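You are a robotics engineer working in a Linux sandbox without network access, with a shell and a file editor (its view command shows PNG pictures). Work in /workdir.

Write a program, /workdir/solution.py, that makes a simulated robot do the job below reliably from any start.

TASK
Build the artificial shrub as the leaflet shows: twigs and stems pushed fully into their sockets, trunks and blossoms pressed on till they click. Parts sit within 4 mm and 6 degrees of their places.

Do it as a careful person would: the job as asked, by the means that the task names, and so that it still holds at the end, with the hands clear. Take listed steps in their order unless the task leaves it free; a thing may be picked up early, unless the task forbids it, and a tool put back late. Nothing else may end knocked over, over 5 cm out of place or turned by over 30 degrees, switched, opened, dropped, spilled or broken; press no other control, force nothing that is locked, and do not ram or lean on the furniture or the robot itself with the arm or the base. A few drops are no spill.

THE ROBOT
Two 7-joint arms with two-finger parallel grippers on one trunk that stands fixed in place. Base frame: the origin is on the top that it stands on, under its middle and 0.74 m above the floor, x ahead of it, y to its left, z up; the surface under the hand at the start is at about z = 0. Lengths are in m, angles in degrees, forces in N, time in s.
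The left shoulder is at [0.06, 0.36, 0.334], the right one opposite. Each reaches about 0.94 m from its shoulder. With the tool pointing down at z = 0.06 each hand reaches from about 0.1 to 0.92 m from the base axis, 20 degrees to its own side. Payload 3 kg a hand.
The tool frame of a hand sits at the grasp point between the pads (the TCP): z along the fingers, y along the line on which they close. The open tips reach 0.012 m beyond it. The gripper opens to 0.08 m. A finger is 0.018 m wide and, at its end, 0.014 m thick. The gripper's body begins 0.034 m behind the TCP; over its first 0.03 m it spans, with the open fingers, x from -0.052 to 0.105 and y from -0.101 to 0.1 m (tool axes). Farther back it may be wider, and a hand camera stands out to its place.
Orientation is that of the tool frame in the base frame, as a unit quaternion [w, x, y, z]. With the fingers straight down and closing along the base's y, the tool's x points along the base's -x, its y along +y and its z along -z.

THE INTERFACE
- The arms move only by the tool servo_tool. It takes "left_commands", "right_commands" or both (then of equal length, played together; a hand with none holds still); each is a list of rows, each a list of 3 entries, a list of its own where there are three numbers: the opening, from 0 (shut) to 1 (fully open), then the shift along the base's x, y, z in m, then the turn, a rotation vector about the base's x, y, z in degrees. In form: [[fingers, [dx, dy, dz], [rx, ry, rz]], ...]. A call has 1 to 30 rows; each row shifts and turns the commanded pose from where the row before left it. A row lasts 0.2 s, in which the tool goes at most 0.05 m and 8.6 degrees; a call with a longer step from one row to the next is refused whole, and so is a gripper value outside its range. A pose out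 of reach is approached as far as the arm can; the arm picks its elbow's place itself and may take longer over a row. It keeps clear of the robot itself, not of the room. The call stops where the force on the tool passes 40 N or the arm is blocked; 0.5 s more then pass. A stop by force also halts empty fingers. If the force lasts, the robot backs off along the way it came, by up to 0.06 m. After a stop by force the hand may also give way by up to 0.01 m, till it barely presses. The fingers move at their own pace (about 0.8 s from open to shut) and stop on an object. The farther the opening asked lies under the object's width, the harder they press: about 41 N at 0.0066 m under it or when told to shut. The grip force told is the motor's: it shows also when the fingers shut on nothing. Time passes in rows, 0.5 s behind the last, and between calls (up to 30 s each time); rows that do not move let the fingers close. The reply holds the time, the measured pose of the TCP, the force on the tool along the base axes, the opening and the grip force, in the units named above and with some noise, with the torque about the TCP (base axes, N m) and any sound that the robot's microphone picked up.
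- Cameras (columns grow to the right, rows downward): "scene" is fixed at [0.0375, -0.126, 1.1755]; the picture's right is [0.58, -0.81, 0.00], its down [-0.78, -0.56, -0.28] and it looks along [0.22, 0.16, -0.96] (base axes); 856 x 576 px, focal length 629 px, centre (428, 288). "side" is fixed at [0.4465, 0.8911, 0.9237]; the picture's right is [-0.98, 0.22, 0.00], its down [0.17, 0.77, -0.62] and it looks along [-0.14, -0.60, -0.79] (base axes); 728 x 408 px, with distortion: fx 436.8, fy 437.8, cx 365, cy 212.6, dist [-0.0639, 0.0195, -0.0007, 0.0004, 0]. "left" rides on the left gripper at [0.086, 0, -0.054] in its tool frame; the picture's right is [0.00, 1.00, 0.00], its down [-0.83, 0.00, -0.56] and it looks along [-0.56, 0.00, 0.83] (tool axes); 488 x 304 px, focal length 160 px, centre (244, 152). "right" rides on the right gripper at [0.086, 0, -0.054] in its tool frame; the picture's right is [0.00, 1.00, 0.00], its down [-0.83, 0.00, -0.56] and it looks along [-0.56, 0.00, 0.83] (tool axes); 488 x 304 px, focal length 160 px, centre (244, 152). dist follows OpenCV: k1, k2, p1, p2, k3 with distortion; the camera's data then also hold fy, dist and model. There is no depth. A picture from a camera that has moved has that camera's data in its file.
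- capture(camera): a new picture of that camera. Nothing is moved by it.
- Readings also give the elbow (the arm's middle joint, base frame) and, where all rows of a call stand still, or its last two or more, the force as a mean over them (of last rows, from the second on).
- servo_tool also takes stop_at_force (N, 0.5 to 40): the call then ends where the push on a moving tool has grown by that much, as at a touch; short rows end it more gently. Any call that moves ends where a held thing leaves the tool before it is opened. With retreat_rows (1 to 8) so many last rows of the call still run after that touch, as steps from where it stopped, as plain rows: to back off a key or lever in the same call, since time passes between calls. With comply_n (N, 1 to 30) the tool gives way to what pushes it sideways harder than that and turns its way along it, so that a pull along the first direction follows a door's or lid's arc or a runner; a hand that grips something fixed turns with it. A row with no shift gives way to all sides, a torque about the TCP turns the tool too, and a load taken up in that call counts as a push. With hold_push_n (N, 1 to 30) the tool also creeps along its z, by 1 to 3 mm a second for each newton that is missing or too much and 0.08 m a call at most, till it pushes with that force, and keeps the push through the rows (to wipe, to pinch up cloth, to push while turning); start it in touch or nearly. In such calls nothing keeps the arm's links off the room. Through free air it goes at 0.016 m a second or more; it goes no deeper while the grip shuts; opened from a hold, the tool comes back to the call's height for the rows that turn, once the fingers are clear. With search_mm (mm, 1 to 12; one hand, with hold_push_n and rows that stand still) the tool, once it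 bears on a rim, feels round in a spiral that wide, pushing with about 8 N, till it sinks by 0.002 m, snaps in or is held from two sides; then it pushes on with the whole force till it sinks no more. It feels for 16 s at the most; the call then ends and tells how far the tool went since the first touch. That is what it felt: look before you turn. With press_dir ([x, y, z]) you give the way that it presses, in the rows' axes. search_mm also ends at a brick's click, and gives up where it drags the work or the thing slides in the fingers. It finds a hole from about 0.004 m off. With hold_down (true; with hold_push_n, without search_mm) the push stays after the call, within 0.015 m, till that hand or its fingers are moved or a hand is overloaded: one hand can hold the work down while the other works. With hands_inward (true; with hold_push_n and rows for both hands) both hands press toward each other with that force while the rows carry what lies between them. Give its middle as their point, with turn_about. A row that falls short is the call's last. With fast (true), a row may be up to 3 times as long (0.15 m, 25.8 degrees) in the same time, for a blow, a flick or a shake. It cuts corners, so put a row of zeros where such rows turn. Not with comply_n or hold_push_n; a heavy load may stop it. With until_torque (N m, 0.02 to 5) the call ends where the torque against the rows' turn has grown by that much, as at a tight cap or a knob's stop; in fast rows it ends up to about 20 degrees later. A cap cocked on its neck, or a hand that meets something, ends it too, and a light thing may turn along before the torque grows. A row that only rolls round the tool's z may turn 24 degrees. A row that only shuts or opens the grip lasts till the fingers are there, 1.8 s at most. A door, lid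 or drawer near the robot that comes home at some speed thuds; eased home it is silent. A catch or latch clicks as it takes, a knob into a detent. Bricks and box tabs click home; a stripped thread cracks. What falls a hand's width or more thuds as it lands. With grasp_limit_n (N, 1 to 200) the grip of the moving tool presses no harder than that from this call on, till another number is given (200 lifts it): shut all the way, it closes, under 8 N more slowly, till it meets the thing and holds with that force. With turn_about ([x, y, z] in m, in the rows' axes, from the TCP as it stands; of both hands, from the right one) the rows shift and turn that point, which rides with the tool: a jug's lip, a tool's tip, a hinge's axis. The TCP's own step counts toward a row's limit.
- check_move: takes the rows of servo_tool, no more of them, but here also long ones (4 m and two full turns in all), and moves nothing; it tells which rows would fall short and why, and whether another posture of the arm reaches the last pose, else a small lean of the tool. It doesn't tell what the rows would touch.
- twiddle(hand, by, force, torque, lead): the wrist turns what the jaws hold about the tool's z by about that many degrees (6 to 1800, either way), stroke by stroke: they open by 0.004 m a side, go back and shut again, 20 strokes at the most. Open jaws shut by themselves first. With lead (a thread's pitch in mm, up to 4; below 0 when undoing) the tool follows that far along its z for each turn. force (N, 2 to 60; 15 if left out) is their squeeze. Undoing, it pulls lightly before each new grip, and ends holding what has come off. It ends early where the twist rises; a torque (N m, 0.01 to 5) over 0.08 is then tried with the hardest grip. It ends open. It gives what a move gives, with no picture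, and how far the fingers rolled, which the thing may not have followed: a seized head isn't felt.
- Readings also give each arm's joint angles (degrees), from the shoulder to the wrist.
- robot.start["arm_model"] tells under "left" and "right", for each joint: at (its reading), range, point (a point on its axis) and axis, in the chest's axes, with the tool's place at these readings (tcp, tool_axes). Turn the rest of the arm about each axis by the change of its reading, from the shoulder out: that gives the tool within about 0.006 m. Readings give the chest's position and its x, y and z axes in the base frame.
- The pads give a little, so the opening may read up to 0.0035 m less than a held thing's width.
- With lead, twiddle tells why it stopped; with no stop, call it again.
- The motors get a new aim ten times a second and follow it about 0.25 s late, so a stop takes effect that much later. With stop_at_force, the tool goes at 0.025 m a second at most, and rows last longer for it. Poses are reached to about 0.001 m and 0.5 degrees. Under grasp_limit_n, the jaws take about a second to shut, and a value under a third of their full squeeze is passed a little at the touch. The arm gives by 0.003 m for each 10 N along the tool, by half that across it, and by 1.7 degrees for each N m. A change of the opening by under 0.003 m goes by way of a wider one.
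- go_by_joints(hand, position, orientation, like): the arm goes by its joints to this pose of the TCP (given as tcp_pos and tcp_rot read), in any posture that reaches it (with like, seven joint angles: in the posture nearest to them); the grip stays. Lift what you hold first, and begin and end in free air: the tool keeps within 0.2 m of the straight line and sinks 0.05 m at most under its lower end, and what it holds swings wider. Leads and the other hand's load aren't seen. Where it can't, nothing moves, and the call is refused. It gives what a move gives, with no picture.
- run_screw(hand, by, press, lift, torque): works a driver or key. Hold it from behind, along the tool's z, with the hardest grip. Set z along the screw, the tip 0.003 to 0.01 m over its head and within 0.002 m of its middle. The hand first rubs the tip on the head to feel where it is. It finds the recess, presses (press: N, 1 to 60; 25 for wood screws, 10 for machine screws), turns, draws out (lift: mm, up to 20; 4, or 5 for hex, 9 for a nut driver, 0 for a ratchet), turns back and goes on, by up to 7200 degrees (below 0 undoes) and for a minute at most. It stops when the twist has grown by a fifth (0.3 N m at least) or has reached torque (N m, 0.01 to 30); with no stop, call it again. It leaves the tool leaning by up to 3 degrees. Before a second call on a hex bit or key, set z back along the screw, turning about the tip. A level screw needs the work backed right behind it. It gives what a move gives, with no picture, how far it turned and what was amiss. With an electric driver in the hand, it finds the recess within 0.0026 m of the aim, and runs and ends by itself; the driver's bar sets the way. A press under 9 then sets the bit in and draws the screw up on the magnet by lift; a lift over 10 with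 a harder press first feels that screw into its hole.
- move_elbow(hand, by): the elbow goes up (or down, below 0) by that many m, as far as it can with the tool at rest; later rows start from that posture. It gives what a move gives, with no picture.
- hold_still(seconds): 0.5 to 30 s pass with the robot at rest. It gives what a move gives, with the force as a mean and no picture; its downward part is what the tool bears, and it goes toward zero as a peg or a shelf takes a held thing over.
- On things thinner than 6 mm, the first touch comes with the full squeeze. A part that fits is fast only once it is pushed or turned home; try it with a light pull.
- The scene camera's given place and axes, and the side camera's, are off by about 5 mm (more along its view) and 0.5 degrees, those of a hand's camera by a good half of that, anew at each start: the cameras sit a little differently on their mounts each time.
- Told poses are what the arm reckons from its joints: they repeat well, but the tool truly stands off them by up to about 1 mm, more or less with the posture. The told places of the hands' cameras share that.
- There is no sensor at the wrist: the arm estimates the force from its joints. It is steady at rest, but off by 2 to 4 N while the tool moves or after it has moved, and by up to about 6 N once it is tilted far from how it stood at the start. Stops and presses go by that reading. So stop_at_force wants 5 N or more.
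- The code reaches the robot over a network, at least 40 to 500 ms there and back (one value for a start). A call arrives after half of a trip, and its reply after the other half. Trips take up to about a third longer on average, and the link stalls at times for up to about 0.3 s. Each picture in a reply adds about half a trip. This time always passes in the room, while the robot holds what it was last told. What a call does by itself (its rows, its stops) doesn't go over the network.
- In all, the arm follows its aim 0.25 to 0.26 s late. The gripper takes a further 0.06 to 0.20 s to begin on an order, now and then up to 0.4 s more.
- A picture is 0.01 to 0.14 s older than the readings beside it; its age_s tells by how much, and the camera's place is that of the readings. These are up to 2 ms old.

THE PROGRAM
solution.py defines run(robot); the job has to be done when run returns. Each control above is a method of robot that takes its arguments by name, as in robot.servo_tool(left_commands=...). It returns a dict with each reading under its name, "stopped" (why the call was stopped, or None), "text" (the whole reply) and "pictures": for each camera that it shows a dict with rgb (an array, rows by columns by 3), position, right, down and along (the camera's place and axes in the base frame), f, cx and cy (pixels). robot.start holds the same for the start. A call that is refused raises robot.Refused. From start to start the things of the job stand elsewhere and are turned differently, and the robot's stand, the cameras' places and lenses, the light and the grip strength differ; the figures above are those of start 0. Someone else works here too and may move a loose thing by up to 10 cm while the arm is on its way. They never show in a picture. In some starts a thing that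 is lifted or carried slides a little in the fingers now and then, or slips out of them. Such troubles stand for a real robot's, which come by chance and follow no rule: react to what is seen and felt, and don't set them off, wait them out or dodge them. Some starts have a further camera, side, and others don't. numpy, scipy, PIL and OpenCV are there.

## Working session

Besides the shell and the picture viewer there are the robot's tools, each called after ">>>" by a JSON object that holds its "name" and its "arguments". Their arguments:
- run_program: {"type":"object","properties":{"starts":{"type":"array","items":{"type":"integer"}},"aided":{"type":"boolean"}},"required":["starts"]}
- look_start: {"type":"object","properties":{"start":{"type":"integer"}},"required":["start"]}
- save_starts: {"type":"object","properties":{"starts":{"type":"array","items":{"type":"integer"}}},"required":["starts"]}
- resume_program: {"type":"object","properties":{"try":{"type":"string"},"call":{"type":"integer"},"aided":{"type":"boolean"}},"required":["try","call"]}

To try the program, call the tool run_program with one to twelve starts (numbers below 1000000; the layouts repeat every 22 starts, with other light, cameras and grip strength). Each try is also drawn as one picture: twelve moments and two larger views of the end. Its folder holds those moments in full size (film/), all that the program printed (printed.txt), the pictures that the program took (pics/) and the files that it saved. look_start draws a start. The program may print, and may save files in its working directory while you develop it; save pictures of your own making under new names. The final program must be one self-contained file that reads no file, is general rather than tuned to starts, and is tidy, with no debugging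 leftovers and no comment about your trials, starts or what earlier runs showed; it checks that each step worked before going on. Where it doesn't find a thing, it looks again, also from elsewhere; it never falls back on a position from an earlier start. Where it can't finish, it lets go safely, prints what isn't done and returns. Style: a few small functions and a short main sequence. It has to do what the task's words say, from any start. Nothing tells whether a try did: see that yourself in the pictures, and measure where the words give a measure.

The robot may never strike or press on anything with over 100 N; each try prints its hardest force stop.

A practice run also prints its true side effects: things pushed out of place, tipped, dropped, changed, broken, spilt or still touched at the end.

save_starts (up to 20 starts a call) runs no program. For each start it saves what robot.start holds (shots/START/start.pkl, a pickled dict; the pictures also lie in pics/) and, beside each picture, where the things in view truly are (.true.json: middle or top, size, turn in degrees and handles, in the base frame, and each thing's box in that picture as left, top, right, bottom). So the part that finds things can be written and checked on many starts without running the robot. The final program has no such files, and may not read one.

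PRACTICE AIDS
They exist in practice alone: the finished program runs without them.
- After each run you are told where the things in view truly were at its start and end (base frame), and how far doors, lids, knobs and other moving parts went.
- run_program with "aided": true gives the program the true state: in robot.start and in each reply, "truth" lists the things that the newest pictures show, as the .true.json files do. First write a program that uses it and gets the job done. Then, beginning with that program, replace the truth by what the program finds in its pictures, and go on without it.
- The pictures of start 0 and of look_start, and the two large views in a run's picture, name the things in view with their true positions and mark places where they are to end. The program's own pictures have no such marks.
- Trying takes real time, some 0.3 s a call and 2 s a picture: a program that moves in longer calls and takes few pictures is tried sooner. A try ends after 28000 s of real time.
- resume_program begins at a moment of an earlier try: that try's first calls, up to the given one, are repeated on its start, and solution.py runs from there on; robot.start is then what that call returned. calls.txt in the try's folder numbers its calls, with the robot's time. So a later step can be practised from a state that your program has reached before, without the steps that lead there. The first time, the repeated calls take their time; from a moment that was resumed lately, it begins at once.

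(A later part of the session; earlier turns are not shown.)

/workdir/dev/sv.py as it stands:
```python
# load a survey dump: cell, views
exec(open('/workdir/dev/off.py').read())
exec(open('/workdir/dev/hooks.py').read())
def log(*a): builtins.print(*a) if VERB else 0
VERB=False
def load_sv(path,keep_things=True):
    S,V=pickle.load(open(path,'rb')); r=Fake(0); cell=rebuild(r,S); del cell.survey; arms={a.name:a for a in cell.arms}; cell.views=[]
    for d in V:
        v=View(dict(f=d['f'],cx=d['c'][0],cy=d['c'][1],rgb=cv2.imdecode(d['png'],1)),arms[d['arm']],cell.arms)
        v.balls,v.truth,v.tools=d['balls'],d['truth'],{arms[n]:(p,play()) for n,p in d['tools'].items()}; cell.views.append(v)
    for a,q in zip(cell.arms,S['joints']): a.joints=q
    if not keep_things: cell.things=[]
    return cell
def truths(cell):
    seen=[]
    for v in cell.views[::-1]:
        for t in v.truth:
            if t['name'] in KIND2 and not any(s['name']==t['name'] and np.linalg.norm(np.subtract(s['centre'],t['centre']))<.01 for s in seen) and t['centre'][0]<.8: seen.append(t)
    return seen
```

```bash
cd /workdir; cat src/6_cell.py src/7_planning.py
```

```text
# ---------------------------------------------------------------- looking round

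PARK = np.array([-80.0, -20, 0, 115, 0, 85, 0])
SURVEY = (0.55, 0.1), (0.36, 0.1), (0.17, 0.1), (0.36, 0.34), (0.55, 0.34), (0.55, 0.58), (0.36, 0.58), (0.17, 0.62)
ABOVE_ALL = 0.265
DIRECTIONS = np.array([(turn(Z, heading) @ turn(Y, -rise))[:3, 0] for rise in (48, 60, 72, 84) for heading in range(0, 360, 20)])
# How far a thing may be off, in mm and degrees: one that stands on the table, one that only slides on it, one in its seat.
STANDING = (4, 4, 0.01), (0.001, 0.001, 4)
SLIDING = (4, 4, 0.01), (0.001, 0.001, 0.2)
SEATED = (0.5, 0.5, 1), (3, 3, 5)


def aimed(eye, target, roll):
    """Pose of a camera at the eye that looks at the target."""
    along = unit(target - eye)
    right = unit(np.cross(along, Z + 0.001 * X))
    pose = shift(*eye)
    pose[:3, :3] = np.c_[right, np.cross(along, right), along]
    return pose @ turn(Z, roll)


def turn_to_slot(planter, views):
    """Turn the planter till its slot runs the way that the edges on the boss do, and covers the dark patch there."""
    def light(pose):
        slot = carry(pose, fill(SLOT, 0.001))[None]
        return sum(sample(view.logs(), view.project(slot)[0]).mean() for view in views)

    grid, vote = np.mgrid[-0.012:0.012:0.00025, -0.012:0.012:0.00025], 0
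    top = carry(planter.at(), np.dstack([*grid, np.full(grid[0].shape, SLOT[0, 2])]))
    for view in views:
        patch = cv2.GaussianBlur(sample(np.exp(view.logs()), view.project(top)[0]).mean(2), (0, 0), 2)
        slopes = np.dstack(np.gradient(patch))[np.hypot(*grid) < 0.009] @ (1, 1j)
        accord = np.average(np.exp(4j * np.angle(slopes)), weights=abs(slopes) ** 2 + 1e-9)
        vote += accord * abs(accord) ** 5
    planter.local = min((planter.local @ turn(Z, np.degrees(np.angle(vote)) / 4 + spin) for spin in (0, 90)), key=light)
    log('slot', np.degrees(np.arctan2(*planter.local[1::-1, 0])))  #dbg


class Cell:
    """The robot and all that it knows of the things on its table."""

    def __init__(self, robot):
        self.robot, self.things, self.views, self.cleared = robot, [], [], False
        self.arms = [Arm(robot, 'left'), Arm(robot, 'right')]

    def other(self, arm):
        return self.arms[arm is self.arms[0]]

    def all(self, kind):
        return [thing for thing in self.things if thing.kind == kind]

    def planter(self):
        return self.all('planter')[0]

    def loose(self, *kinds):
        return [thing for thing in self.things if thing.kind in kinds and not thing.parent]

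    def parts_near(self, thing, reach):
        """The other loose parts round a thing, the nearest first."""
        distances = {part: np.linalg.norm(part.middle() - thing.middle()) for part in self.loose(*PARTS) if part is not thing}
        return [part for part in sorted(distances, key=distances.get) if distances[part] < reach]

    def missing(self, kinds):
        return [kind for kind in kinds for _ in range(STOCK[kind] - len(self.all(kind)))]

    def obstacles(self, arm, without=(), also=(), floor=0.0, dared=0.0, other_stays=False):
        """What the arm has to keep clear of. The other arm counts as parked, unless it stays or holds something."""
        other = self.other(arm)
        clouds = [thing.cloud() for thing in [*self.things, *also] if thing not in (*without, arm.load)]
        balls = other.all_balls(other.joints if other_stays or other.load else PARK, berth=BERTH - 0.004)
        return Obstacles(np.vstack(clouds + [-Z]), np.vstack([POLE + (0, 0, 0, 0.009), balls]), floor, dared)

    def snap(self, arm):
        reply = self.robot.capture(camera=arm.name)
        view = View(reply['pictures'][arm.name], arm, self.arms)
        keep(self, view, reply)  #dbg
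        return view

    def park(self, arm):
        """Fold an empty arm out of the way. Its hand keeps up, clear of what may have fallen on the table."""
        if not arm.load and np.abs(arm.joints - PARK).max() > 12:
            balls = placed(arm.pose, arm.own_balls())
            floor = np.clip((balls[:, 2] - balls[:, 3]).min() - 0.03, 0, 0.12) if self.things else ABOVE_ALL
            arm.travel(PARK, self.obstacles(arm, floor=floor, other_stays=True))

    def look_from(self, arm, eyes, target, obstacles, dip=14):
        """A view of the target from the first of the eyes that the hand's camera gets to, or None."""
        patience = 4
        for eye in eyes:
            poses = [aimed(eye, target, roll) @ turn(X, -dip) @ inverse(arm.camera.local) for roll in range(0, 360, 45)]
            plan = cheapest(arm.plan([pose], arm.own_balls(), obstacles, 0.012) for pose in poses) if patience else None
            if plan:
                try:
                    arm.travel(plan.posture, obstacles, effort=300)
                    return self.snap(arm)
                except NoWay:
                    log('  look: no way')  #dbg
                    patience -= 1
        return None

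    def look_round(self, target, distance):
        """Views of a place from above and from different sides, by each hand."""
        views = []
        for arm in self.arms[::-1]:
            self.park(self.other(arm))
            obstacles, directions = self.obstacles(arm), DIRECTIONS
            for _ in range(3):
                directions = sorted(directions, key=lambda d: angle(d, arm.camera.at()[:3, 3] - target))
                views.append(self.look_from(arm, [target + distance * d for d in directions], target, obstacles))
                directions = [d for d in directions if angle(d, arm.camera.at()[:3, 3] - target) > 45]
        return list(filter(None, views))

    def fly_over(self):
        """Views of the whole table from above, each time from somewhat different places."""
        self.views, stray = [], 0.05 if self.things else 0.02
        for arm in self.arms:
            if not self.things:
                arm.glide(shift(z=max(ABOVE_ALL + 0.095 - arm.pose[2, 3], 0)) @ arm.pose)
            elif arm.pose[2, 3] < ABOVE_ALL + 0.095:
                self.park(arm)
        for arm in self.arms:
            self.park(self.other(arm))
            side, views, obstacles = np.sign(arm.shoulder[1]), [], self.obstacles(arm, floor=ABOVE_ALL)
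            for x, y in SURVEY[::int(side)] + RANDOM.uniform(-stray, stray, (len(SURVEY), 2)):
                target = np.array([0.6 * x + 0.13, side * (0.7 * y + 0.1), 0])
                views.append(self.look_from(arm, [np.array([x, side * y, z]) for z in (0.41, 0.5)], target, obstacles, 0))
            if not any(views):
                raise Trouble(f'the {arm.name} hand gets no view of the table')
            self.views += filter(None, views)
            arm.grey = np.median(np.vstack([view.table_logs() for view in views if view]), axis=0)

    def find(self, *kinds, least_share=CLEAR):
        if self.missing(kinds):
            self.things += Volume(self.views, self.things).pick_out(self.missing(kinds), least_share)

    def find_planter(self):
        """Find the planter. If it was moved, what is built on it has moved along."""
        if not self.all('planter'):
            self.find('planter')
            if not self.all('planter'):
                raise Trouble('the planter is not to be seen')
            return self.calibrate(self.views, (7, 5, 4, 3, 2))
        planter = self.planter()
        if settle(nearest(self.views, planter), planter, self.things, spread=SLIDING) < FAIR:
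            moved = Volume(self.views, []).best_shift(planter.with_riders(self.things)) @ planter.local
            settle(nearest(self.views, planter), planter, self.things, [moved @ turn(Z, spin) for spin in (0, 15, -15, 30, -30)], STANDING)

    def calibrate(self, views, reaches):
        """Find how the cameras sit on the hands, from how the things look in the views."""
        free = {thing: STANDING if thing.stands() else (3, 5) for thing in self.loose(*STOCK) if thing.kind != 'leaflet'}
        share = fit(views, list(free), self.things, {**free, **{arm.camera: (5, 0.4) for arm in self.arms}}, reaches)
        log('calibrated %.2f' % share, *[(arm.camera.local[:3, 3] * 1000).round(1) for arm in self.arms])  #dbg

    def check_seats(self):
        """Note which parts have come out of their seats, in part or altogether."""
        for thing in [thing for thing in self.things if thing.seat]:
            before = thing.local
            share = settle(nearest(self.views, thing), thing, self.things, spins_of(thing) * (thing.kind in LEAFY), SEATED)
            log('  seat', thing.kind, '%.2f' % share, (twist_of(inverse(thing.home) @ thing.local) * ([1000] * 3 + [57] * 3)).round(1))  #dbg
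            if share > CLEAR and thing.kind in LEAFY and not thing.is_home() and thing.with_riders(self.things) == [thing]:
                thing.loosen()
            elif share < PLAIN and thing in self.things and (strays := Volume(self.views, self.things).pick_out([thing.kind], FAIR)):
                self.things = [other for other in self.things if other not in thing.with_riders(self.things)] + strays
            elif share < CLEAR or thing.kind not in LEAFY:
                thing.local = before

    def survey(self):
        """Look over the table: check what is known, and find what is not."""
        self.fly_over()
        self.find_planter()
        for thing in self.loose(*STOCK.keys() - {'planter', 'leaflet'}):
            if settle(nearest(self.views, thing), thing, self.things, spread=STANDING if thing.stands() else (4, 6)) < CLEAR:
                self.things.remove(thing)
        self.check_seats()
        for least_share in (CLEAR, FAIR, FAIR):
            self.find('twig', 'ring', 'stem', 'blossom', least_share=least_share)
            self.find('twig block', 'stem block', 'trunk block', 'lower', 'upper', 'leaflet', least_share=least_share)
        if open_seats(self.things, 'lower'):
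            planter = self.planter()
            close = self.look_round(carry(planter.at(), SLOT.mean(0)), 0.17)
            self.calibrate(self.views + close, (3, 2, 2))
            turn_to_slot(planter, close)


# ---------------------------------------------------------------- planning

Grasp = namedtuple('Grasp', 'pose width cost')
Pick = namedtuple('Pick', 'cost thing arm grasp posture seat', defaults=[None])
ALL_ROUND, ACROSS, ALONG, DIAGONAL = range(0, 360, 15), (0, 180), (90, 270), range(45, 360, 90)
ASKEW = [heading + off for heading in ALONG for off in (15, -15, 30, -30)]
# Where each part may be held: the height, how far the TCP stays short of the axis, the headings, and the width there.
# By its top a part can be put in. Held askew it is only carried; held by its foot it is passed to the other hand.
HANDLES = {
    'top': {'ring': [(0.018, 0, ALL_ROUND, 0.055)],
            'lower': [(0.095, 0, ALONG, 0.0206)],
            'twig': [(0.133, 0, ALONG, 0.0235), (0.145, 0, DIAGONAL, 0.023)],
            'upper': [(0.07, 0, ALL_ROUND, 0.015), (0.074, 0.005, ALL_ROUND, 0.015), (0.072, 0.008, ALONG, 0.015)],
            'stem': [(0.081, 0, ALL_ROUND, 0.01), (0.081, 0.005, ALL_ROUND, 0.01)],
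            'blossom': [(0.019, 0, ALL_ROUND, 0.044), (0.017, 0.007, ALL_ROUND, 0.044)]},
    'askew': {'lower': [(0.097, 0, ASKEW, 0.0255)], 'twig': [(0.145, 0, DIAGONAL, 0.023)]},
    'foot': {'lower': [(0.025, 0.004, ALL_ROUND, 0.023), (0.01, 0.004, ACROSS, 0.008), (0.01, 0.004, ALONG, 0.013)],
             'twig': [(0.032, 0.004, ALL_ROUND, 0.012), (0.038, 0.007, ALL_ROUND, 0.012)],
             'upper': [(0.004, 0.005, ALONG, 0.013), (0.004, 0.005, ACROSS, 0.008), (0.026, 0.005, ALL_ROUND, 0.018)],
             'stem': [(0.032, 0.005, ALL_ROUND, 0.012), (0.035, 0.007, ALL_ROUND, 0.012)],
             'blossom': [(0.001, 0.004, ALL_ROUND, 0.023)]}}
# The handles with the tilts of the hand against the part's axis, in the order in which they are tried.
BY_TOP = [('top', tilts) for tilts in ((0, 15), (30,), (45,), (60,))]
ANYHOW = BY_TOP + [('askew', (0, 15, 30, 45, 60)), ('foot', (90, 105, 120)), ('foot', (135, 150, 165, 180)),
                   ('top', (75, 90)), ('foot', (45, 60, 75)), ('askew', (75, 90))]
EXTRA_OPENING, APPROACH, RUN_UP, MARGIN = 0.02, 0.055, 0.03, 0.003


def backed(pose, distance):
    return pose @ shift(z=-distance)


def bulk(kind, pose):
    """How wide the part is where the fingers pass on their way to this grasp."""
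    x, y, z = carry(inverse(pose), CLOUDS[kind]).T
    return 2 * abs(y[(abs(x) < 0.0105) & (z < 0.0125)]).max()


@functools.cache
def grasp_families(kind, end, tilts):
    """The grasps at this end of a part with the hand tilted so, in families that are alike at the seat."""
    families = {}
    for rank, (height, short, headings, width) in enumerate(HANDLES[end].get(kind, ())):
        def pose_at(heading, tilt):
            return backed(shift(z=height) @ turn(Z, heading) @ DOWN @ turn(Y, tilt), short)

        balls, handle = hand_balls(width), bulk(kind, pose_at(headings[0], 0)) if end == 'top' else width
        for heading, tilt in itertools.product(headings, {*tilts, *np.negative(tilts)} - {-180}):
            pose = pose_at(heading, tilt)
            body = placed(pose, balls[balls[:, 2] < -0.03])
            foot_in_sight = end != 'top' or abs(inverse(pose)[0, 3]) < 0.1
            if foot_in_sight and bulk(kind, pose) < handle + 0.004 and gap_between(body, part_balls(kind)) > -0.002:
                key = rank, tilt, heading % 180 * (kind in KEYED and end == 'top')
                families.setdefault(key, []).append(Grasp(pose, width, abs(tilt) / 50 * (end != 'foot') + rank))
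    return list(families.values())


def way_up(thing):
    """The shift that frees a part from where it stands."""
    pose = thing.at()
    in_hole = thing.sunk or pose[2, 3] > 0.004 and pose[2, 2] > 0.9
    return shift(*(0.028 * pose[:3, 2] if in_hole else 0.012 * Z))


def best_pick(arm, thing, family, obstacles):
    """The best way to take a part with a grasp of this family, or None."""
    tools = thing.at() @ np.array([grasp.pose for grasp in family])
    balls, picks = hand_balls(family[0].width + EXTRA_OPENING), []
    room = obstacles.gap(placed(tools, balls))
    for i in np.argsort(-room + RANDOM.uniform(0, 0.004, len(tools))):
        tool, grasp = tools[i], family[i]
        if len(picks) == 4 or room[i] < MARGIN or any(a is arm and np.abs(g.pose - grasp.pose).max() < 0.2 for a, g in thing.tried):
            continue
        away = backed(way_up(thing) @ tool, APPROACH)
        plan = arm.plan([backed(tool, APPROACH), tool, way_up(thing) @ tool, away], balls, obstacles, MARGIN)
        if plan and obstacles.gap(placed(away @ inverse(grasp.pose), part_balls(thing.kind))) > 0:
            picks.append(Pick(plan.cost + grasp.cost, thing, arm, grasp, plan.posture))
    return cheapest(picks)


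def easiest_pick(cell, thing, tiers, arms=None, without=(), **options):
    """A way to take a part with a grasp of the first tier that has one, or None."""
    obstacles = {arm: cell.obstacles(arm, [thing, *without], **options) for arm in arms or cell.arms}
    picks = (cheapest(best_pick(arm, thing, family, obstacles[arm]) for arm in obstacles
                      for family in grasp_families(thing.kind, *tier)) for tier in tiers)
    return next(filter(None, picks), None)


def place_plan(arm, kind, seat, grasp, obstacles, margin=MARGIN):
    """The best way to put a part that is held so into its seat, tagged with the part's spin, or None."""
    depth, balls, plans = JOINTS[kind].depth, hand_balls(grasp.width + EXTRA_OPENING), []
    for spin in ACROSS if kind in KEYED else ALL_ROUND:
        poses = [seat.at() @ turn(Z, spin) @ shift(z=z) @ grasp.pose for z in (depth + RUN_UP, depth, 0)]
        plans.append(arm.plan(poses + [backed(poses[-1], APPROACH)], balls, obstacles, margin - 0.003 * (kind == 'ring'), spin))
    return cheapest(plans)


def choose(cell, things, tiers=BY_TOP):
    """The pick and seat for the next step, with the hand as little tilted as can be.

    Where there is a choice of parts, the hardest seat comes first.
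    """
    kind = things[0].kind
    seats, found = open_seats(cell.things, kind), []
    obstacles = {(arm, thing): cell.obstacles(arm, [thing]) for arm in cell.arms for thing in things}
    for tier in tiers:
        options = {seat: [] for seat in seats}
        for arm, family in itertools.product(cell.arms, grasp_families(kind, *tier) if seats else ()):
            pick = cheapest(best_pick(arm, thing, family, obstacles[arm, thing]) for thing in things)
            for seat in seats if pick else ():
                if plan := place_plan(arm, kind, seat, pick.grasp, obstacles[arm, pick.thing]):
                    options[seat].append(pick._replace(cost=pick.cost + plan.cost, seat=seat))
        found += [cheapest(options[seat]) for seat in seats if options[seat]]
        seats = [seat for seat in seats if not options[seat]]
    return max(found, key=lambda pick: pick.cost, default=None)


def is_hemmed_in(cell, thing):
    """Whether a loose part will be hard to get at beside the shrub when its turn comes."""
    kinds = PARTS[:PARTS.index(thing.kind) + 1]
    ghosts = [Thing(ghost.kind, ghost.at() @ turn(Z, spin) @ np.diag((1.2, 1.2, 1.1, 1)))
              for ghost in yet_to_come(cell.things) if ghost.kind in kinds for spin in (0, 45, 90)]
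    then = dict(without=cell.loose(*kinds), also=ghosts)
    if easiest_pick(cell, thing, BY_TOP[:2], **then):
        return False
    return bool(easiest_pick(cell, thing, BY_TOP[:2])) or not easiest_pick(cell, thing, BY_TOP[2:], **then)


def any_pick(cell, thing, without=()):
    """Any way to take a part, if need be closer by the robot's body than usual."""
    picks = (easiest_pick(cell, thing, ANYHOW, without=without, dared=dared) for dared in (0, 0.005, 0.012))
    return next(filter(None, picks), None)


def in_the_way(cell, thing):
    """A neighbour that has to go before this part can be taken, or None."""
    near = cell.parts_near(thing, 0.25)
    if near and any_pick(cell, thing, near):
        return next((near[i] for i in range(len(near)) if any_pick(cell, thing, near[:i + 1])), None)
    return None


def free_spots(cell, arm):
    """Places on the table within the arm's reach that have room round them, the best first."""
    middle = cell.planter().at()[:3, 3]
    spots = np.mgrid[0.12:0.6:0.03, -0.48:0.5:0.03].reshape(2, -1).T + (0, middle[1])
    points = np.vstack([thing.cloud() for thing in cell.things + yet_to_come(cell.things) if thing is not arm.load])
    room = cKDTree(points[:, :2]).query(spots)[0]
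    for foot in [a.shoulder for a in cell.arms] + [POLE[0]]:
        room = np.minimum(room, np.linalg.norm(spots - foot[:2], axis=1) - 0.13)
    merit = np.minimum(room, 0.11) - 0.1 * np.linalg.norm(spots - middle[:2], axis=1)
    return [spots[i] for i in np.argsort(-merit) if room[i] > 0.05 and np.linalg.norm(spots[i] - arm.shoulder[:2]) < 0.85]


def aside_plans(cell, arm):
    """Ways to set the load down on the table, tagged with the tool's pose: upright, else with the hand pointing down."""
    obstacles, spots, balls = cell.obstacles(arm), free_spots(cell, arm), hand_balls(arm.width + EXTRA_OPENING)
    lowest = min(carry(DOWN @ arm.held(), CORNERS[arm.load.kind])[:, 2].min(), -0.016)
    for tool, spot in itertools.product((inverse(arm.held()), shift(z=-lowest) @ DOWN), spots):
        tools = [shift(*spot) @ turn(Z, spin) @ tool for spin in ALL_ROUND[::2]]
        if plan := cheapest(arm.plan([shift(z=RUN_UP) @ t, t, backed(t, APPROACH)], balls, obstacles, MARGIN, t) for t in tools):
            yield plan


def offer_plans(cell, arm):
    """Ways to hold the load out toward the other arm, high over the table, the best first."""
    obstacles, side = cell.obstacles(arm), np.sign(arm.shoulder[1])
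    poses = [shift(0.42, 0, 0.42) @ turn(X, side * lean) @ turn(Z, spin) for lean in (50, 90) for spin in ALL_ROUND[::3]]
    plans = [arm.plan([pose @ inverse(arm.held())], arm.own_balls(), obstacles, 0.03) for pose in poses]
    return sorted(filter(None, plans), key=lambda plan: plan.cost)
```

```bash
cd /workdir; cat src/8_job.py; cat dev/hooks.py; cat dev/b.sh dev/final.sh
```

```text
# ---------------------------------------------------------------- handling

SQUEEZE = {'ring': 15, 'blossom': 20}
CLICK_FORCE = {'lower': 22, 'upper': 22, 'blossom': 8}
TOUCH_FORCE = 4.5
# Offsets at which a joint is tried: in mm toward the hand's camera and across, and a turn in degrees.
PROBES = ((0, 0, 0), (1.2, 0, 0), (-1.2, 0, 0), (0, 1.1, 0), (0, -1.1, 0), (0.6, 0, 2.5), (-0.6, 0, -2.5), (2.4, 0, 0),
          (-2.4, 0, 0), (1.4, 1.6, 0), (-1.4, -1.6, 0), (1.4, -1.6, 0), (-1.4, 1.6, 0))
# How far, in mm and degrees, each thing may be off its place on the shrub, and a part off its place in the fingers.
LEEWAY = {'planter': ((1, 1, 0.01), (0.01, 0.01, 0.2)), 'lower': (0.15, 0.15), 'upper': (0.15, 0.15), 'stem': (0.3, 3)}
IN_HAND = (0.2, 0.2, 0.2), (0.5, 1, 1)
# How a part may have slid in the fingers, in the tool frame.
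SLIDES = ([turn(Y, degrees) for degrees in (12, -12, 25, -25, 40, -40)]
          + [shift(x, 0, z) for x, z in ((0, 0.007), (0, 0.014), (0, -0.007), (0.007, 0), (-0.007, 0))])


def look_at_loose(cell, views, thing):
    if settle(views, thing, cell.things, spread=((2, 2, 0.3), (0.5, 0.5, 3)) if thing.stands() else (1.5, 2)) < FAINT:
        raise Trouble(f'the {thing.kind} is not where it was')
    check(cell, thing, 'loose')  #dbg


def look_at_load(cell, arm):
    """A view of the load, which may have slid in the fingers or out of them."""
    view, thing = cell.snap(arm), arm.load
    before, thing.local, arm.grip.local = thing.local, arm.held(), np.eye(4)
    guesses = [slide @ thing.local for slide in SLIDES] + [thing.local @ shift(z=z) for z in (0.007, 0.013)] + spins_of(thing)[:4]
    if arm.width < 0.003 or settle([view], thing, cell.things, guesses, (2, 3), enough=0.38) < PLAIN:
        thing.local = before
        raise Trouble(f'the {thing.kind} is not in the fingers as it was')
    slid = twist_of(thing.local @ inverse(before))
    log('  in hand', (slid * ([1000] * 3 + [57] * 3)).round(1))  #dbg
    check(cell, thing, 'held')  #dbg
    if np.linalg.norm(slid[:3]) < 0.002 and np.linalg.norm(slid[3:]) < 0.06:
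        thing.local = before
    return view


def look_at_seated(cell, arm, thing):
    share = settle([cell.snap(arm)], thing, cell.things, spins_of(thing) * (thing.kind in LEAFY), SEATED)
    log('  seated %.2f' % share, (twist_of(inverse(thing.home) @ thing.local) * ([1000] * 3 + [57] * 3)).round(1))  #dbg
    check(cell, thing, 'seated')  #dbg
    if share < FAINT or not thing.is_home():
        thing.local = thing.home
        raise Trouble(f'the {thing.kind} is not seen in its seat')


def pick_up(cell, pick):
    """Take a part from where it stands, or from the other hand."""
    _, thing, arm, grasp, posture, _ = pick
    other = cell.other(arm)
    log('PICK', thing.kind, thing.at()[:3, 3].round(3), arm.name, 'tilt %.0f' % np.degrees(np.arctan2(-grasp.pose[2, 0], -grasp.pose[2, 2])), 'h %.0f' % (1000 * grasp.pose[2, 3]), 'cost %.1f' % pick.cost, pick.seat and pick.seat.at()[:3, 2].round(1))  #dbg
    cell.park(other)
    arm.set_fingers(grasp.width + EXTRA_OPENING)
    thing.tried.append((arm, grasp))
    arm.travel(posture, cell.obstacles(arm))
    views = [cell.snap(arm)]
    look_at_loose(cell, views, thing)
    arm.glide(backed(thing.at() @ grasp.pose, 0.04))
    arm.glide(thing.at() @ grasp.pose, 0.012)
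    look_at_loose(cell, views + [cell.snap(arm)], thing)
    arm.set_fingers(0, grasp_limit_n=SQUEEZE.get(thing.kind, 40))
    log('  width', arm.width, 'F', arm.force)  #dbg
    if not grasp.width / 2 < arm.width < grasp.width + 0.005:
        raise Trouble(f'the fingers did not close on the {thing.kind} as they should')
    lifted, held = way_up(thing) @ arm.at(), inverse(arm.at()) @ thing.at()
    thing.local = shift(y=-(held @ grasp.pose)[1, 3]) @ held
    thing.parent, thing.sunk, arm.load, arm.grip.local = arm.grip, 0, thing, np.eye(4)
    if other.load:
        let_go(other)
        cell.park(other)
    else:
        arm.glide(lifted, 0.008)
        arm.glide(backed(lifted, APPROACH), 0.02)
    look_at_load(cell, arm)


def let_go(arm):
    """Open the fingers and draw the hand back."""
    if arm.load and arm.load.parent is arm.grip:
        arm.load.loosen()
    arm.load = None
    arm.set_fingers(arm.width + EXTRA_OPENING)
    arm.glide(backed(arm.at(), APPROACH), 0.015)


def measure(cell, views, arm, seat):
    """Find where the load and its seat are."""
    hosts = [frame for frame, _ in seat.parent.chain()]
    free = {arm.grip: IN_HAND, **{host: LEEWAY[host.kind] for host in hosts}}
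    share = fit(views, [arm.load] + hosts, cell.things, free, (4, 3, 2, 2))
    offset = inverse(seat.at()) @ arm.load.at()  #dbg
    log('  measured %.2f' % share, (offset[:3, 3] * 1000).round(1), 'tilt %.1f' % angle(offset[:3, 2], Z), 'grip', (twist_of(arm.grip.local) * ([1000] * 3 + [57] * 3)).round(1))  #dbg
    check(cell, arm.load, 'measured', views, seat.parent)  #dbg
    if share < PLAIN:
        raise Trouble(f'the {arm.load.kind} and its seat are not seen well')


def height_over(seat, thing):
    return (inverse(seat.at()) @ thing.at())[2, 3]


def press_home(arm, seat):
    """Push the load along its seat's axis, step by step. Tells whether it went all the way, and clicked if it should."""
    kind, inward, force_before = arm.load.kind, -seat.at()[:3, 2], arm.force
    depth, told = JOINTS[kind].depth, height_over(seat, arm.load) - arm.lag() @ inward
    for goal in [depth - 0.001, depth - 0.003, depth - 0.005, *np.arange(0.003, -0.012, -0.0015)]:
        clicked = 'snap' in arm.servo(inward * (told - goal), rows=int((told - goal) / 0.0025) + 1)['text']
        force = max((force_before - arm.force) @ inward, STIFFNESS * arm.lag() @ inward)
        told, height = goal, height_over(seat, arm.load)
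        log('    push to %.1f F %.1f lag %.1f' % (height * 1000, (force_before - arm.force) @ inward, 1000 * arm.lag() @ inward))  #dbg
        if clicked or force > (CLICK_FORCE.get(kind, TOUCH_FORCE) if height < 0.004 else TOUCH_FORCE) or height < -0.004:
            break
    log('  ended at %.1f' % (height * 1000), 'F %.1f' % force, clicked)  #dbg
    return clicked if kind in CLICK_FORCE else abs(height) < 0.004 and force > TOUCH_FORCE


def put_in(cell, arm, seat):
    """Bring the load to its seat, line it up by sight, and push it home; feel round for the hole if it is missed."""
    thing, depth, obstacles = arm.load, JOINTS[arm.load.kind].depth, cell.obstacles(arm)
    plan = place_plan(arm, thing.kind, seat, Grasp(inverse(arm.held()), arm.width, 0), obstacles, MARGIN - 0.003)
    if not plan:
        raise Trouble(f'the {thing.kind} cannot be brought to its seat as it is held')

    def line_up(gap, probe=(0, 0, 0)):
        pose = seat.at() @ turn(Z, plan.tag + probe[2]) @ shift(z=depth + gap)
        toward_camera = np.degrees(np.arctan2(*carry(inverse(pose), arm.camera.at()[:3, 3])[1::-1]))
        arm.glide(pose @ shift(*carry(turn(Z, toward_camera), (*probe[:2], 0)) / 1000) @ inverse(arm.held()), 0.012)

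    arm.travel(plan.posture, obstacles)
    views = [look_at_load(cell, arm)]
    if settle(views, cell.planter(), cell.things, spread=SLIDING, enough=0) < PLAIN:
        raise Trouble('the planter is not where it was')
    for gap in (0.012, 0.004):
        measure(cell, views, arm, seat)
        line_up(gap)
        views.append(cell.snap(arm))
    for probe in PROBES:
        measure(cell, views, arm, seat)
        line_up(0.003, probe)
        if press_home(arm, seat):
            thing.mount(seat, plan.tag)
            let_go(arm)
            return look_at_seated(cell, arm, thing)
        arm.glide(shift(*seat.at()[:3, 2] * (depth + 0.005 - height_over(seat, thing))) @ arm.at(), 0.004)
        views = [look_at_load(cell, arm)]
    line_up(RUN_UP)
    raise Trouble(f'the {thing.kind} does not go home')


def set_aside(cell, arm, suits=lambda thing: True):
    """Set the load down on a free spot of the table, one that suits if there is any."""
    thing, plans = arm.load, list(itertools.islice(aside_plans(cell, arm), 12))
    if not plans:
        raise Trouble(f'there is no place to set the {thing.kind} down')
    plan = next((plan for plan in plans if suits(Thing(thing.kind, plan.tag @ arm.held()))), plans[0])
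    log('ASIDE', thing.kind, (plan.tag @ arm.held())[:3, 2:].T.round(3).tolist(), len(plans))  #dbg
    arm.travel(plan.posture, cell.obstacles(arm))
    arm.glide(shift(z=RUN_UP - 0.005) @ plan.tag)
    arm.servo((plan.tag[2, 3] - 0.001 - arm.pose[2, 3]) * Z, rows=12, stop_at_force=8)
    thing.tried, thing.moves = [], thing.moves + 1
    let_go(arm)
    look_at_loose(cell, [cell.snap(arm)], thing)


def hand_over(cell, giver):
    """Pass the load to the other hand, which takes it by its top. Returns that hand's arm."""
    thing, taker = giver.load, cell.other(giver)
    for plan in offer_plans(cell, giver)[:5]:
        giver.travel(plan.posture, cell.obstacles(giver))
        look_at_load(cell, giver)
        if pick := easiest_pick(cell, thing, BY_TOP[:2], [taker]):
            pick_up(cell, pick)
            return taker
    raise Trouble(f'the {thing.kind} cannot be passed to the other hand')


def move_aside(cell, thing, suits=lambda thing: True, waiting=()):
    """Stand a loose part on a free spot, after any that are in its way. Tells whether it could be got at."""
    while not (pick := any_pick(cell, thing)):
        neighbour = in_the_way(cell, thing)
        if not neighbour or neighbour in waiting or not move_aside(cell, neighbour, waiting=(*waiting, thing)):
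            return False
        waiting = (*waiting, neighbour)
    pick_up(cell, pick)
    by_foot = pick.grasp.pose[2, 3] < HANDLES['top'][thing.kind][0][0] - 0.01
    set_aside(cell, hand_over(cell, pick.arm) if by_foot else pick.arm, suits)
    return True


# ---------------------------------------------------------------- the job

SETBACKS = 16


def make_way(cell, wanted):
    """Give a part that cannot be taken straight to its seat a better place, or else one that stands by the planter."""
    def suits(moved):
        return moved.kind != wanted[0].kind or choose(cell, [moved], BY_TOP[:2])

    for thing in sorted(dict.fromkeys(wanted + cell.parts_near(cell.planter(), 0.2)), key=lambda thing: thing.moves):
        if thing.moves < 4 and move_aside(cell, thing, suits):
            return
    for thing in wanted:
        thing.tried = []
    raise Trouble(f'no {wanted[0].kind} can be got at')


def add_part(cell, kind):
    """Put the next part of this kind on the shrub, or do what has to come before that."""
    if kind == 'twig' and not cell.cleared:
        for thing in cell.parts_near(cell.planter(), 0.32):
            if is_hemmed_in(cell, thing):
                move_aside(cell, thing)
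        cell.cleared = True
    parts = cell.loose(kind)
    if not parts:
        raise Trouble(f'no loose {kind} is to be seen')
    pick = choose(cell, parts)
    if not pick:
        return make_way(cell, parts)
    pick_up(cell, pick)
    put_in(cell, pick.arm, pick.seat)


def empty_hands(cell):
    """Set down what the hands still hold, and open fingers that have closed on something else."""
    for arm in sorted(cell.arms, key=lambda arm: bool(arm.load)):
        if arm.load:
            arm.set_fingers(0, stop_at_force=40)
        if arm.load and arm.width > 0.003:
            cell.park(cell.other(arm))
            set_aside(cell, arm)
        elif arm.load:
            cell.things.remove(arm.load)
            arm.load = None
            arm.set_fingers(EXTRA_OPENING)
        elif not arm.opening:
            let_go(arm)


def still_to_do(cell):
    """The kinds of the parts that the shrub lacks, in the leaflet's order."""
    return [ghost.kind for ghost in yet_to_come(cell.things)] if cell.things else list(PARTS)


def build(cell):
    """Go through the leaflet's steps. Look over everything before that, after it, and after each setback."""
    for setbacks in range(SETBACKS):
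        try:
            empty_hands(cell)
            cell.survey()
            if not still_to_do(cell):
                return
            if setbacks < 2 and (missing := cell.missing([*PARTS, 'leaflet'])):
                raise Trouble(f'no {missing[0]} is to be seen')
            for _ in range(30):
                if still_to_do(cell):
                    checkpoint(cell)  #dbg
                    add_part(cell, still_to_do(cell)[0])
        except Trouble as trouble:
            print(f'Setback: {trouble}.')


def stand_clear(cell):
    try:
        empty_hands(cell)
        for arm in sorted(cell.arms, key=lambda arm: arm.pose[2, 3]):
            cell.park(arm)
    except Trouble as trouble:
        print(f'The hands stay where they are: {trouble}.')
        for arm in cell.arms:
            arm.set_fingers(arm.width + EXTRA_OPENING, stop_at_force=40)


def run(robot):
    cell = Cell(robot)  #final
    cell = restore(robot)  #dbg
    build(cell)
    stand_clear(cell)
    print(f'Not put on: {", ".join(still_to_do(cell))}.' if still_to_do(cell) else 'The shrub is built.')
# ---- development hooks
import os, io, base64, zlib
KIND2={**KIND,**{k:k for k in('twig block','stem block','trunk block','leaflet')}}
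STATE={'n':0,'truth':[],'calls':0,'ck':0}
class Counter:
    def __init__(s,robot): s.r=robot; s.start=robot.start; s.Refused=robot.Refused
    def __getattr__(s,name):
        f=getattr(s.r,name)
        def g(**k):
            rep=f(**k); STATE['calls']+=1; STATE['clock']=rep.get('clock',STATE.get('clock',0))
            t=extra_text(rep)
            if name!='capture' and name!='check_move' and ('heard' in t or rep.get('stopped') or 'reach' in t): log('      reply',name,t[:200])
            return rep
        return g
def keep(cell,view,reply):
    view.truth=reply.get('truth',[]); STATE['truth']=view.truth; STATE['last']=view; STATE['n']+=1; view.n=STATE['n']
def true_of(thing,truth):
    c=thing.at()[:3,3]+thing.at()[:3,2]*HEIGHT.get(thing.kind,0)/2
    t=min((t for t in truth if KIND2.get(t['name'])==thing.kind),key=lambda t:np.linalg.norm(t['centre']-c),default=None)
    return '' if not t else '%s err %s tilt %.0f/%d'%(thing.kind,((c-t['centre'])*1000).round(1),angle(thing.at()[:3,2],Z),t['tilt'])
def overlay2(v,wanted,things,centre,half=50,k=4):
    c=v.project(centre)[0]; o=np.round(np.clip(c,0,v.size)-half); M=np.array([[k,0,-k*(o[0]-.5)-.5],[0,k,-k*(o[1]-.5)-.5]])
    im=cv2.warpAffine((255*(v.image[...,::-1]/255)**.55).astype(np.uint8),M,(2*half*k,)*2,flags=cv2.INTER_CUBIC)
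    for th,col,ol in v.outlines(wanted,things):
        for p in v.project(carry(th.at(v),ol[:,:3]))[0]: cv2.circle(im,tuple(((p-o)*k).astype(int)),1,(255,255,0) if th is wanted[0] else (0,255,255),-1)
    return im
def check(cell,thing,tag,views=None,host=None):
    views=(views or [STATE['last']])[-2:]; truth=[t for v in views for t in v.truth]
    if truth: log('      ',tag,true_of(thing,truth),'|',true_of(host,truth) if host else '')
    ims=[overlay2(v,[thing]+([host] if host else []),cell.things,thing.at(v)[:3,3]+thing.at(v)[:3,2]*(.012 if host else HEIGHT[thing.kind]/2),*((50,4) if host else(100,2))) for v in views]
    cv2.imwrite('v%03d_%s.jpg'%(STATE['n'],thing.kind),np.hstack(ims))
def state_of(cell):
    grips=[a.grip for a in cell.arms]
    ix=lambda p:None if p is None else ('arm',grips.index(p)) if p in grips else cell.things.index(p)
    return dict(things=[(t.kind,t.local,ix(t.parent),t.sunk,t.seat and [i for i,s in enumerate(JOINTS[t.kind][1]) if s is t.seat.local][0],t.home,t.moves) for t in cell.things],cleared=cell.cleared,
        arms=[(a.camera.local,a.grey,a.opening) for a in cell.arms],model=cell.robot.start['arm_model'],chest=cell.robot.start['chest position'],calls=STATE['calls'],n=STATE['n'],ck=STATE['ck'],joints=[a.joints for a in cell.arms])
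def checkpoint(cell):
    STATE['ck']+=1; pickle.dump(state_of(cell),open('ck%02d.pkl'%STATE['ck'],'wb')); log('CHECKPOINT',STATE['ck'],'call',STATE['calls'])
    if STATE['ck']==1: log('things',len(cell.things),'missing',cell.missing(STOCK))
RESUME=None
def restore(robot):
    robot=Counter(robot)
    if not RESUME: return Cell(robot)
    return rebuild(robot,pickle.loads(zlib.decompress(base64.b64decode(RESUME))))
def rebuild(robot,S):
    pic=dict(position=[0,0,0],right=X,down=Y,along=Z)
    robot.start={**robot.start,'arm_model':S['model'],'chest position':S['chest'],'pictures':dict(left=pic,right=pic)}; cell=Cell(robot); STATE.update(calls=S['calls'],n=S['n'],ck=S['ck']-1)
    for a,(c,g,o) in zip(cell.arms,S['arms']): a.camera.local,a.grey,a.opening=c,g,o
    cell.things=[Thing(k,l) for k,l,*_ in S['things']]
    cell.cleared=S['cleared']; cell.survey=lambda:delattr(cell,'survey')
    for t,(k,l,p,sunk,seat,home,moves) in zip(cell.things,S['things']):
        t.parent=None if p is None else cell.arms[p[1]].grip if isinstance(p,tuple) else cell.things[p]; t.sunk,t.home,t.moves=sunk,home,moves
        if isinstance(p,tuple): cell.arms[p[1]].load=t
        if seat is not None: t.seat=Frame(JOINTS[k][1][seat],t.parent)
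    return cell
import builtins
def log(*a):
    with open('log.txt','a') as f: builtins.print('%4.0f #%d'%(STATE.get('clock',0),STATE['calls']),*a,file=f)
def print(*a): log(*a); builtins.print(*a)
def dump_views(cell,views,name):
    V=[dict(png=cv2.imencode('.png',v.image.astype(np.uint8))[1],arm=v.arm.name,f=v.focal,c=v.centre,balls=v.balls,tools={a.name:p for a,(p,s) in v.tools.items()},truth=v.truth) for v in views]
    pickle.dump((state_of(cell),V),open(name,'wb'))
_fly=Cell.fly_over
def _fly2(s):
    _fly(s); STATE['sv']=STATE.get('sv',0)+1; dump_views(s,s.views,'sv%02d.pkl'%STATE['sv']); log('SURVEY',STATE['sv'],len(s.views),'views')
Cell.fly_over=_fly2
#!/bin/bash
# dev build; optional: run folder and checkpoint number to resume from, then extra files
cd /workdir; cat src/*.py dev/aid.py dev/hooks.py | grep -v '#final$' > solution.py
if [ -n "$1" ] && [ "$1" != - ]; then python3 - "$1" "$2" <<'P'
import sys,zlib,base64,pickle
b=open('/workdir/runs/%s/ck%02d.pkl'%(sys.argv[1],int(sys.argv[2])),'rb').read()
open('/workdir/solution.py','a').write('RESUME=%r\n'%base64.b64encode(zlib.compress(b))); print('resume at call',pickle.loads(b)['calls'])
P
fi
shift; shift; [ -n "$1" ] && cat "$@" >> solution.py
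python3 -c "import ast;ast.parse(open('solution.py').read())"
#!/bin/bash
# final build
cd /workdir; cat src/*.py | grep -v '#dbg$' | sed 's/  #final$//' > solution.py
python3 -c "import ast;ast.parse(open('solution.py').read())"; grep -n 'log(\|check(\|keep(\|#dbg' solution.py | grep -v 'np.log'; wc solution.py
```

```bash
cd /workdir; ls runs/044_start76 | head -40; sed -n 155,182p runs/044_start76/calls.txt | cut -c1-330; cat dev/peek2.py; cat dev/ck.py; cat dev/dg.py
```

```text
calls.txt
ck01.pkl
ck02.pkl
ck03.pkl
ck04.pkl
ck05.pkl
ck06.pkl
ck07.pkl
ck08.pkl
ck09.pkl
ck10.pkl
ck11.pkl
ck12.pkl
ck13.pkl
ck14.pkl
film
film.png
log.txt
pics
printed.txt
solution.py
sv01.pkl
sv02.pkl
sv03.pkl
v023_ring.jpg
v024_ring.jpg
v025_ring.jpg
v026_ring.jpg
v027_ring.jpg
v028_ring.jpg
v029_ring.jpg
v030_lower.jpg
v031_lower.jpg
v032_lower.jpg
v033_lower.jpg
v034_lower.jpg
v035_lower.jpg
v036_lower.jpg
v037_twig.jpg
v038_twig.jpg
155 297.1 s servo_tool
156 298.3 s servo_tool
157 300.0 s servo_tool
158 301.8 s servo_tool
159 302.3 s capture
160 307.8 s servo_tool
161 309.6 s go_by_joints
162 311.1 s go_by_joints
163 313.6 s go_by_joints
164 316.8 s go_by_joints
165 318.7 s go_by_joints
166 319.2 s capture
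167 320.6 s servo_tool
168 322.3 s servo_tool
169 322.8 s capture
170 325.1 s servo_tool
171 326.5 s servo_tool
172 328.0 s servo_tool
173 328.4 s capture
174 333.1 s go_by_joints
175 336.4 s go_by_joints
176 338.3 s go_by_joints
177 340.6 s servo_tool
178 341.2 s capture
179 343.0 s servo_tool
180 343.5 s capture
181 345.2 s servo_tool
182 345.6 s capture
def run(robot):
    s=robot.start
    for a in ('left','right'): print(a,s[a+'_joint angles'],s[a+'_tcp_pos'])
    for t in robot.capture(camera='scene')['truth']:
        if 'twig' in t['name'] and t['centre'][2]<.1 and 'block' not in t['name']: print(t['name'],t['centre'])
exec(open('/workdir/dev/sv.py').read())
def load_ck(run,n):
    S=pickle.load(open('/workdir/runs/%s/ck%02d.pkl'%(run,n),'rb')); cell=rebuild(Fake(0),S)
    for a,q in zip(cell.arms,S['joints']): a.joints=q; a.aim=a.pose=a.body(q)[0][0]
    return cell
def topview(cell,out,extra=()):
    im=np.full((800,1500,3),255,np.uint8); px=lambda p:(int(750-p[1]*1000),int(720-p[0]*1000))
    for t in cell.things:
        for p in t.cloud()[::2]: cv2.circle(im,px(p),1,(int(p[2]*900),0,0) if t.kind not in PARTS else (0,int(min(255,p[2]*900)),120),-1)
    for b in [b for a in cell.arms for b in a.body(a.joints)[1][0][:6]]+list(POLE[-11:])+list(extra): cv2.circle(im,px(b),int(b[3]*1000),(150,150,150),1)
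    cv2.imwrite(out,im)
def desc(pk):
    if not pk: return None
    g=pk.grasp.pose; T=pk.thing.at()@g
    return '%s %s h%.0f tilt%.0f z%s cost %.1f q%s'%(pk.thing.kind,pk.arm.name,g[2,3]*1000,angle(g[:3,2],-Z),T[:3,2].round(2),pk.cost,pk.posture.round())
exec(open('/workdir/dev/ck.py').read())
def terms(arm,q,balls,ob):
    tool,column,upper,fore=arm.body(q); hand=placed(tool,balls)
    return np.array([gap_between(np.hstack([upper,fore,hand]),ob.balls)-.004,gap_between(hand,np.hstack([column,upper]))-BERTH,gap_between(fore[:,2:],column)-BERTH,gap_between(hand[:,balls[:,2]>-.12],fore[:,:6])+.02,ob.gap(hand)-.003,ob.gap(np.hstack([upper[:,3:],fore]))-.015]).T*1000
def diag(cell,t,n=4,lim=-.01):
    out=[]
    for arm in cell.arms:
        ob=cell.obstacles(arm,[t])
        for tier in ANYHOW:
            for fam in grasp_families(t.kind,*tier):
                for g in fam:
                    T=t.at()@g.pose; b=hand_balls(g.width+EXTRA_OPENING)
                    if ob.gap(placed(T,b))<lim: continue
                    q=arm.postures(T)
                    if len(q):
                        G=terms(arm,q,b,ob); i=G.min(1).argmax(); out.append((G[i].min(),arm.name,tier,round(g.pose[2,3]*1000),T[:3,2].round(2),T[:3,0].round(2),G[i].round(),q[i].round()))
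    for a in ('left','right'):
        for o in sorted([o for o in out if o[1]==a],key=lambda o:-o[0])[:n]: print('%.1f'%o[0],*o[1:])
```

```bash
cd /workdir; grep -n "CHECKPOINT 4" -A28 runs/044_start76/log.txt | cut -c1-200; cat runs/047_start76/printed.txt | cut -c1-400; ls runs | tail -20
```

```text
105: 302 #159 CHECKPOINT 4 call 159
106- 302 #159 PICK twig [0.517 0.392 0.   ] left tilt 15 h 145 cost 0.2 [-0.  -0.9  0.5]
107- 319 #166     settle twig [0.66]
108- 322 #169     settle twig [0.6]
109- 325 #170   width 0.0232 F [ 0.1 -0.2 -2.1]
110- 328 #173     settle twig [0.47 0.46 0.47 0.45 0.47]
111- 328 #173   in hand [ 0.2 -0.4 -0.7 -0.4 -0.1  0. ]
112- 336 #175 refused [ 60.1  35.6  11.4  80.6 -27.2  98.6 -12.3] [ 60.  41.  11.  80. -21. 105. -15.]
113- 338 #176 refused [ 59.9  38.3  11.9  80.3 -24.6 102.1 -13.2] [ 60.  41.  11.  80. -21. 105. -15.]
114- 341 #178     settle twig [0.55]
115- 341 #178   in hand [-0.3 -0.5 -0.3 -0.5  0.2  0.1]
116- 341 #178     settle planter [0.56]
117- 341 #178   measured 0.60 [ 0.1  1.6 50.3] tilt 0.3 grip [-0.1 -0.2 -0.1 -0.2 -0.1  0.3]
118- 343 #180   measured 0.60 [-0.3 -0.2 32.4] tilt 0.2 grip [-0.1 -0.3 -0.2 -0.3  0.   0.2]
119- 345 #182   measured 0.60 [-0.2 -0.2 24.1] tilt 0.2 grip [-0.1 -0.3 -0.2 -0.3  0.   0.2]
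120- 349 #184     push to 19.1 F 0.4 lag -0.1
121- 350 #185     push to 17.4 F 1.2 lag 0.2
122- 351 #186     push to 15.4 F 0.7 lag 0.2
123- 353 #187     push to 2.9 F 1.3 lag -0.0
124- 354 #188     push to 1.4 F 1.6 lag -0.1
125- 355 #189     push to 0.3 F 1.1 lag 0.3
126- 356 #190     push to 0.1 F 4.3 lag 1.5
127- 358 #191     push to -0.0 F 6.4 lag 2.9
128- 358 #191   ended at -0.0 F 8.7 False
129- 361 #194     settle twig [0.47 0.46 0.4  0.04 0.09 0.04 0.04 0.05 0.01 0.47 0.46 0.47 0.47]
130- 361 #194   seated 0.47 [ 0.1  0.1 -0.5 -1.9 -1.8 -0.1]
131- 361 #194 CHECKPOINT 5 call 194
132- 361 #194 PICK twig [0.474 0.24  0.01 ] right tilt 15 h 145 cost -0.1 [-0.8 -0.   0.6]
133- 386 #203     settle twig [0.66]
left [-5.5, 11.5, 11.2, 91.5, -15.6, 103.6, -6.2] [0.5877, 0.3717, 0.404]
right [-76.8, -20.0, -2.5, 115.0, -0.9, 85.1, 0.9] [0.1385, -0.8001, 0.5006]
leafy twig [0.414, 0.356, 0.036]
leafy twig [0.473, 0.241, 0.086]
042_start78
043_start1
043_start2
043_start4
043_start5
044_start100
044_start102
044_start63
044_start65
044_start67
044_start68
044_start70
044_start71
044_start72
044_start75
044_start76
044_start77
045_start76
046_start76
047_start76
```

```bash
cd /workdir; for r in 045 046 047; do echo == $r; cat runs/${r}_start76/printed.txt | cut -c1-300; tail -2 runs/${r}_start76/calls.txt; done; ls runs/044_start76/pics | sed -n 40,60p
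```

```text
== 045
left [-77.4, -19.9, -2.2, 115.0, -0.7, 85.1, 0.6] [0.1372, 0.8004, 0.5]
right [107.3, -19.2, -18.5, 151.2, -54.7, 56.4, -41.9] [0.1567, 0.045, 0.2684]
leafy twig [0.414, 0.356, 0.036]
229 422.3 s capture
230 422.9 s capture
== 046
left [59.9, 38.1, 12.0, 80.6, -24.7, 101.9, -13.3] [0.3375, -0.1543, 0.2181]
right [-76.9, -20.0, -2.5, 115.0, -0.9, 85.1, 0.8] [0.1383, -0.8001, 0.5006]
leafy twig [0.414, 0.356, 0.036]
leafy twig [0.473, 0.241, 0.086]
176 337.7 s go_by_joints
177 338.1 s capture
== 047
left [-5.5, 11.5, 11.2, 91.5, -15.6, 103.6, -6.2] [0.5877, 0.3717, 0.404]
right [-76.8, -20.0, -2.5, 115.0, -0.9, 85.1, 0.9] [0.1385, -0.8001, 0.5006]
leafy twig [0.414, 0.356, 0.036]
leafy twig [0.473, 0.241, 0.086]
195 367.3 s go_by_joints
196 367.7 s capture
050_right.png
053_right.json
053_right.png
055_right.json
055_right.png
058_right.json
058_right.png
068_left.json
068_left.png
072_left.json
072_left.png
075_left.json
075_left.png
083_left.json
083_left.png
086_left.json
086_left.png
091_left.json
091_left.png
094_left.json
094_left.png
```

>>> {"name": "resume_program", "arguments": {"try": "044_start76", "call": 173, "aided": true}}

```text
start 76: the program ran to its end; ended at 329 s after 1 calls; force stops 0; side effects: fc twig1 is still touched; picture: runs/048_start76/film.png
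truly, at the start (base frame, m): green moss ring middle [0.208, -0.268, 0.008], turned 175.0 degrees; leafy twig middle [0.34, 0.342, 0.076], turned -133.0 degrees; leafy twig middle [0.517, 0.391, 0.076], turned 105.0 degrees; leafy twig middle [0.473, 0.24, 0.086], turned -41.0 degrees; leafy twig middle [0.479, 0.148, 0.086], turned -41.0 degrees; flower stem middle [0.238, -0.361, 0.045], turned -178.0 degrees; flower stem middle [0.497, -0.008, 0.045], turned -104.0 degrees; flower stem middle [0.129, -0.129, 0.045], turned -110.0 degrees; long lower trunk middle [0.179, 0.127, 0.053], turned -79.0 degrees; short upper trunk middle [0.137, 0.235, 0.04], turned 14.0 degrees; pink camellia blossom middle [0.255, -0.099, 0.015], turned 110.0 degrees; pink camellia blossom middle [0.177, -0.023, 0.015], turned -69.0 degrees; pink camellia blossom middle [0.406, -0.379, 0.015], turned -149.0 degrees; leaflet middle [0.614, -0.304, 0.133], turned -91.0 degrees; twig block middle [0.47, 0.286, 0.013], turned -86.0 degrees; stem block middle [0.36, -0.19, 0.013], turned -90.0 degrees
truly, at the end (base frame, m): green moss ring middle [0.321, 0.05, 0.074], turned 128.0 degrees; leafy twig middle [0.414, 0.356, 0.036], turned -119.0 degrees; leafy twig middle [0.523, 0.404, 0.141], turned 105.0 degrees; leafy twig middle [0.473, 0.241, 0.086], turned -41.0 degrees; leafy twig middle [0.32, 0.136, 0.137], turned 3.0 degrees; flower stem middle [0.238, -0.361, 0.045], turned -178.0 degrees; flower stem middle [0.497, -0.008, 0.045], turned -104.0 degrees; flower stem middle [0.129, -0.129, 0.045], turned -110.0 degrees; long lower trunk middle [0.32, 0.05, 0.111], turned -90.0 degrees; short upper trunk middle [0.137, 0.235, 0.04], turned 14.0 degrees; pink camellia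 blossom middle [0.255, -0.099, 0.015], turned 110.0 degrees; pink camellia blossom middle [0.177, -0.023, 0.015], turned -69.0 degrees; pink camellia blossom middle [0.406, -0.379, 0.015], turned -149.0 degrees; twig block middle [0.47, 0.287, 0.013], turned -86.0 degrees; trunk block middle [0.204, 0.282, 0.015], turned -93.0 degrees; leaflet middle [0.896, 0.4, 0.133], turned 90.0 degrees
left [-103.1, -29.8, 90.7, 132.8, 44.5, 67.3, -160.4] [0.5227, 0.4037, 0.2102]
right [-76.9, -20.0, -2.5, 115.0, -0.9, 85.1, 0.8] [0.1383, -0.8003, 0.5006]
leafy twig [0.414, 0.356, 0.036]
leafy twig [0.473, 0.241, 0.086]
```

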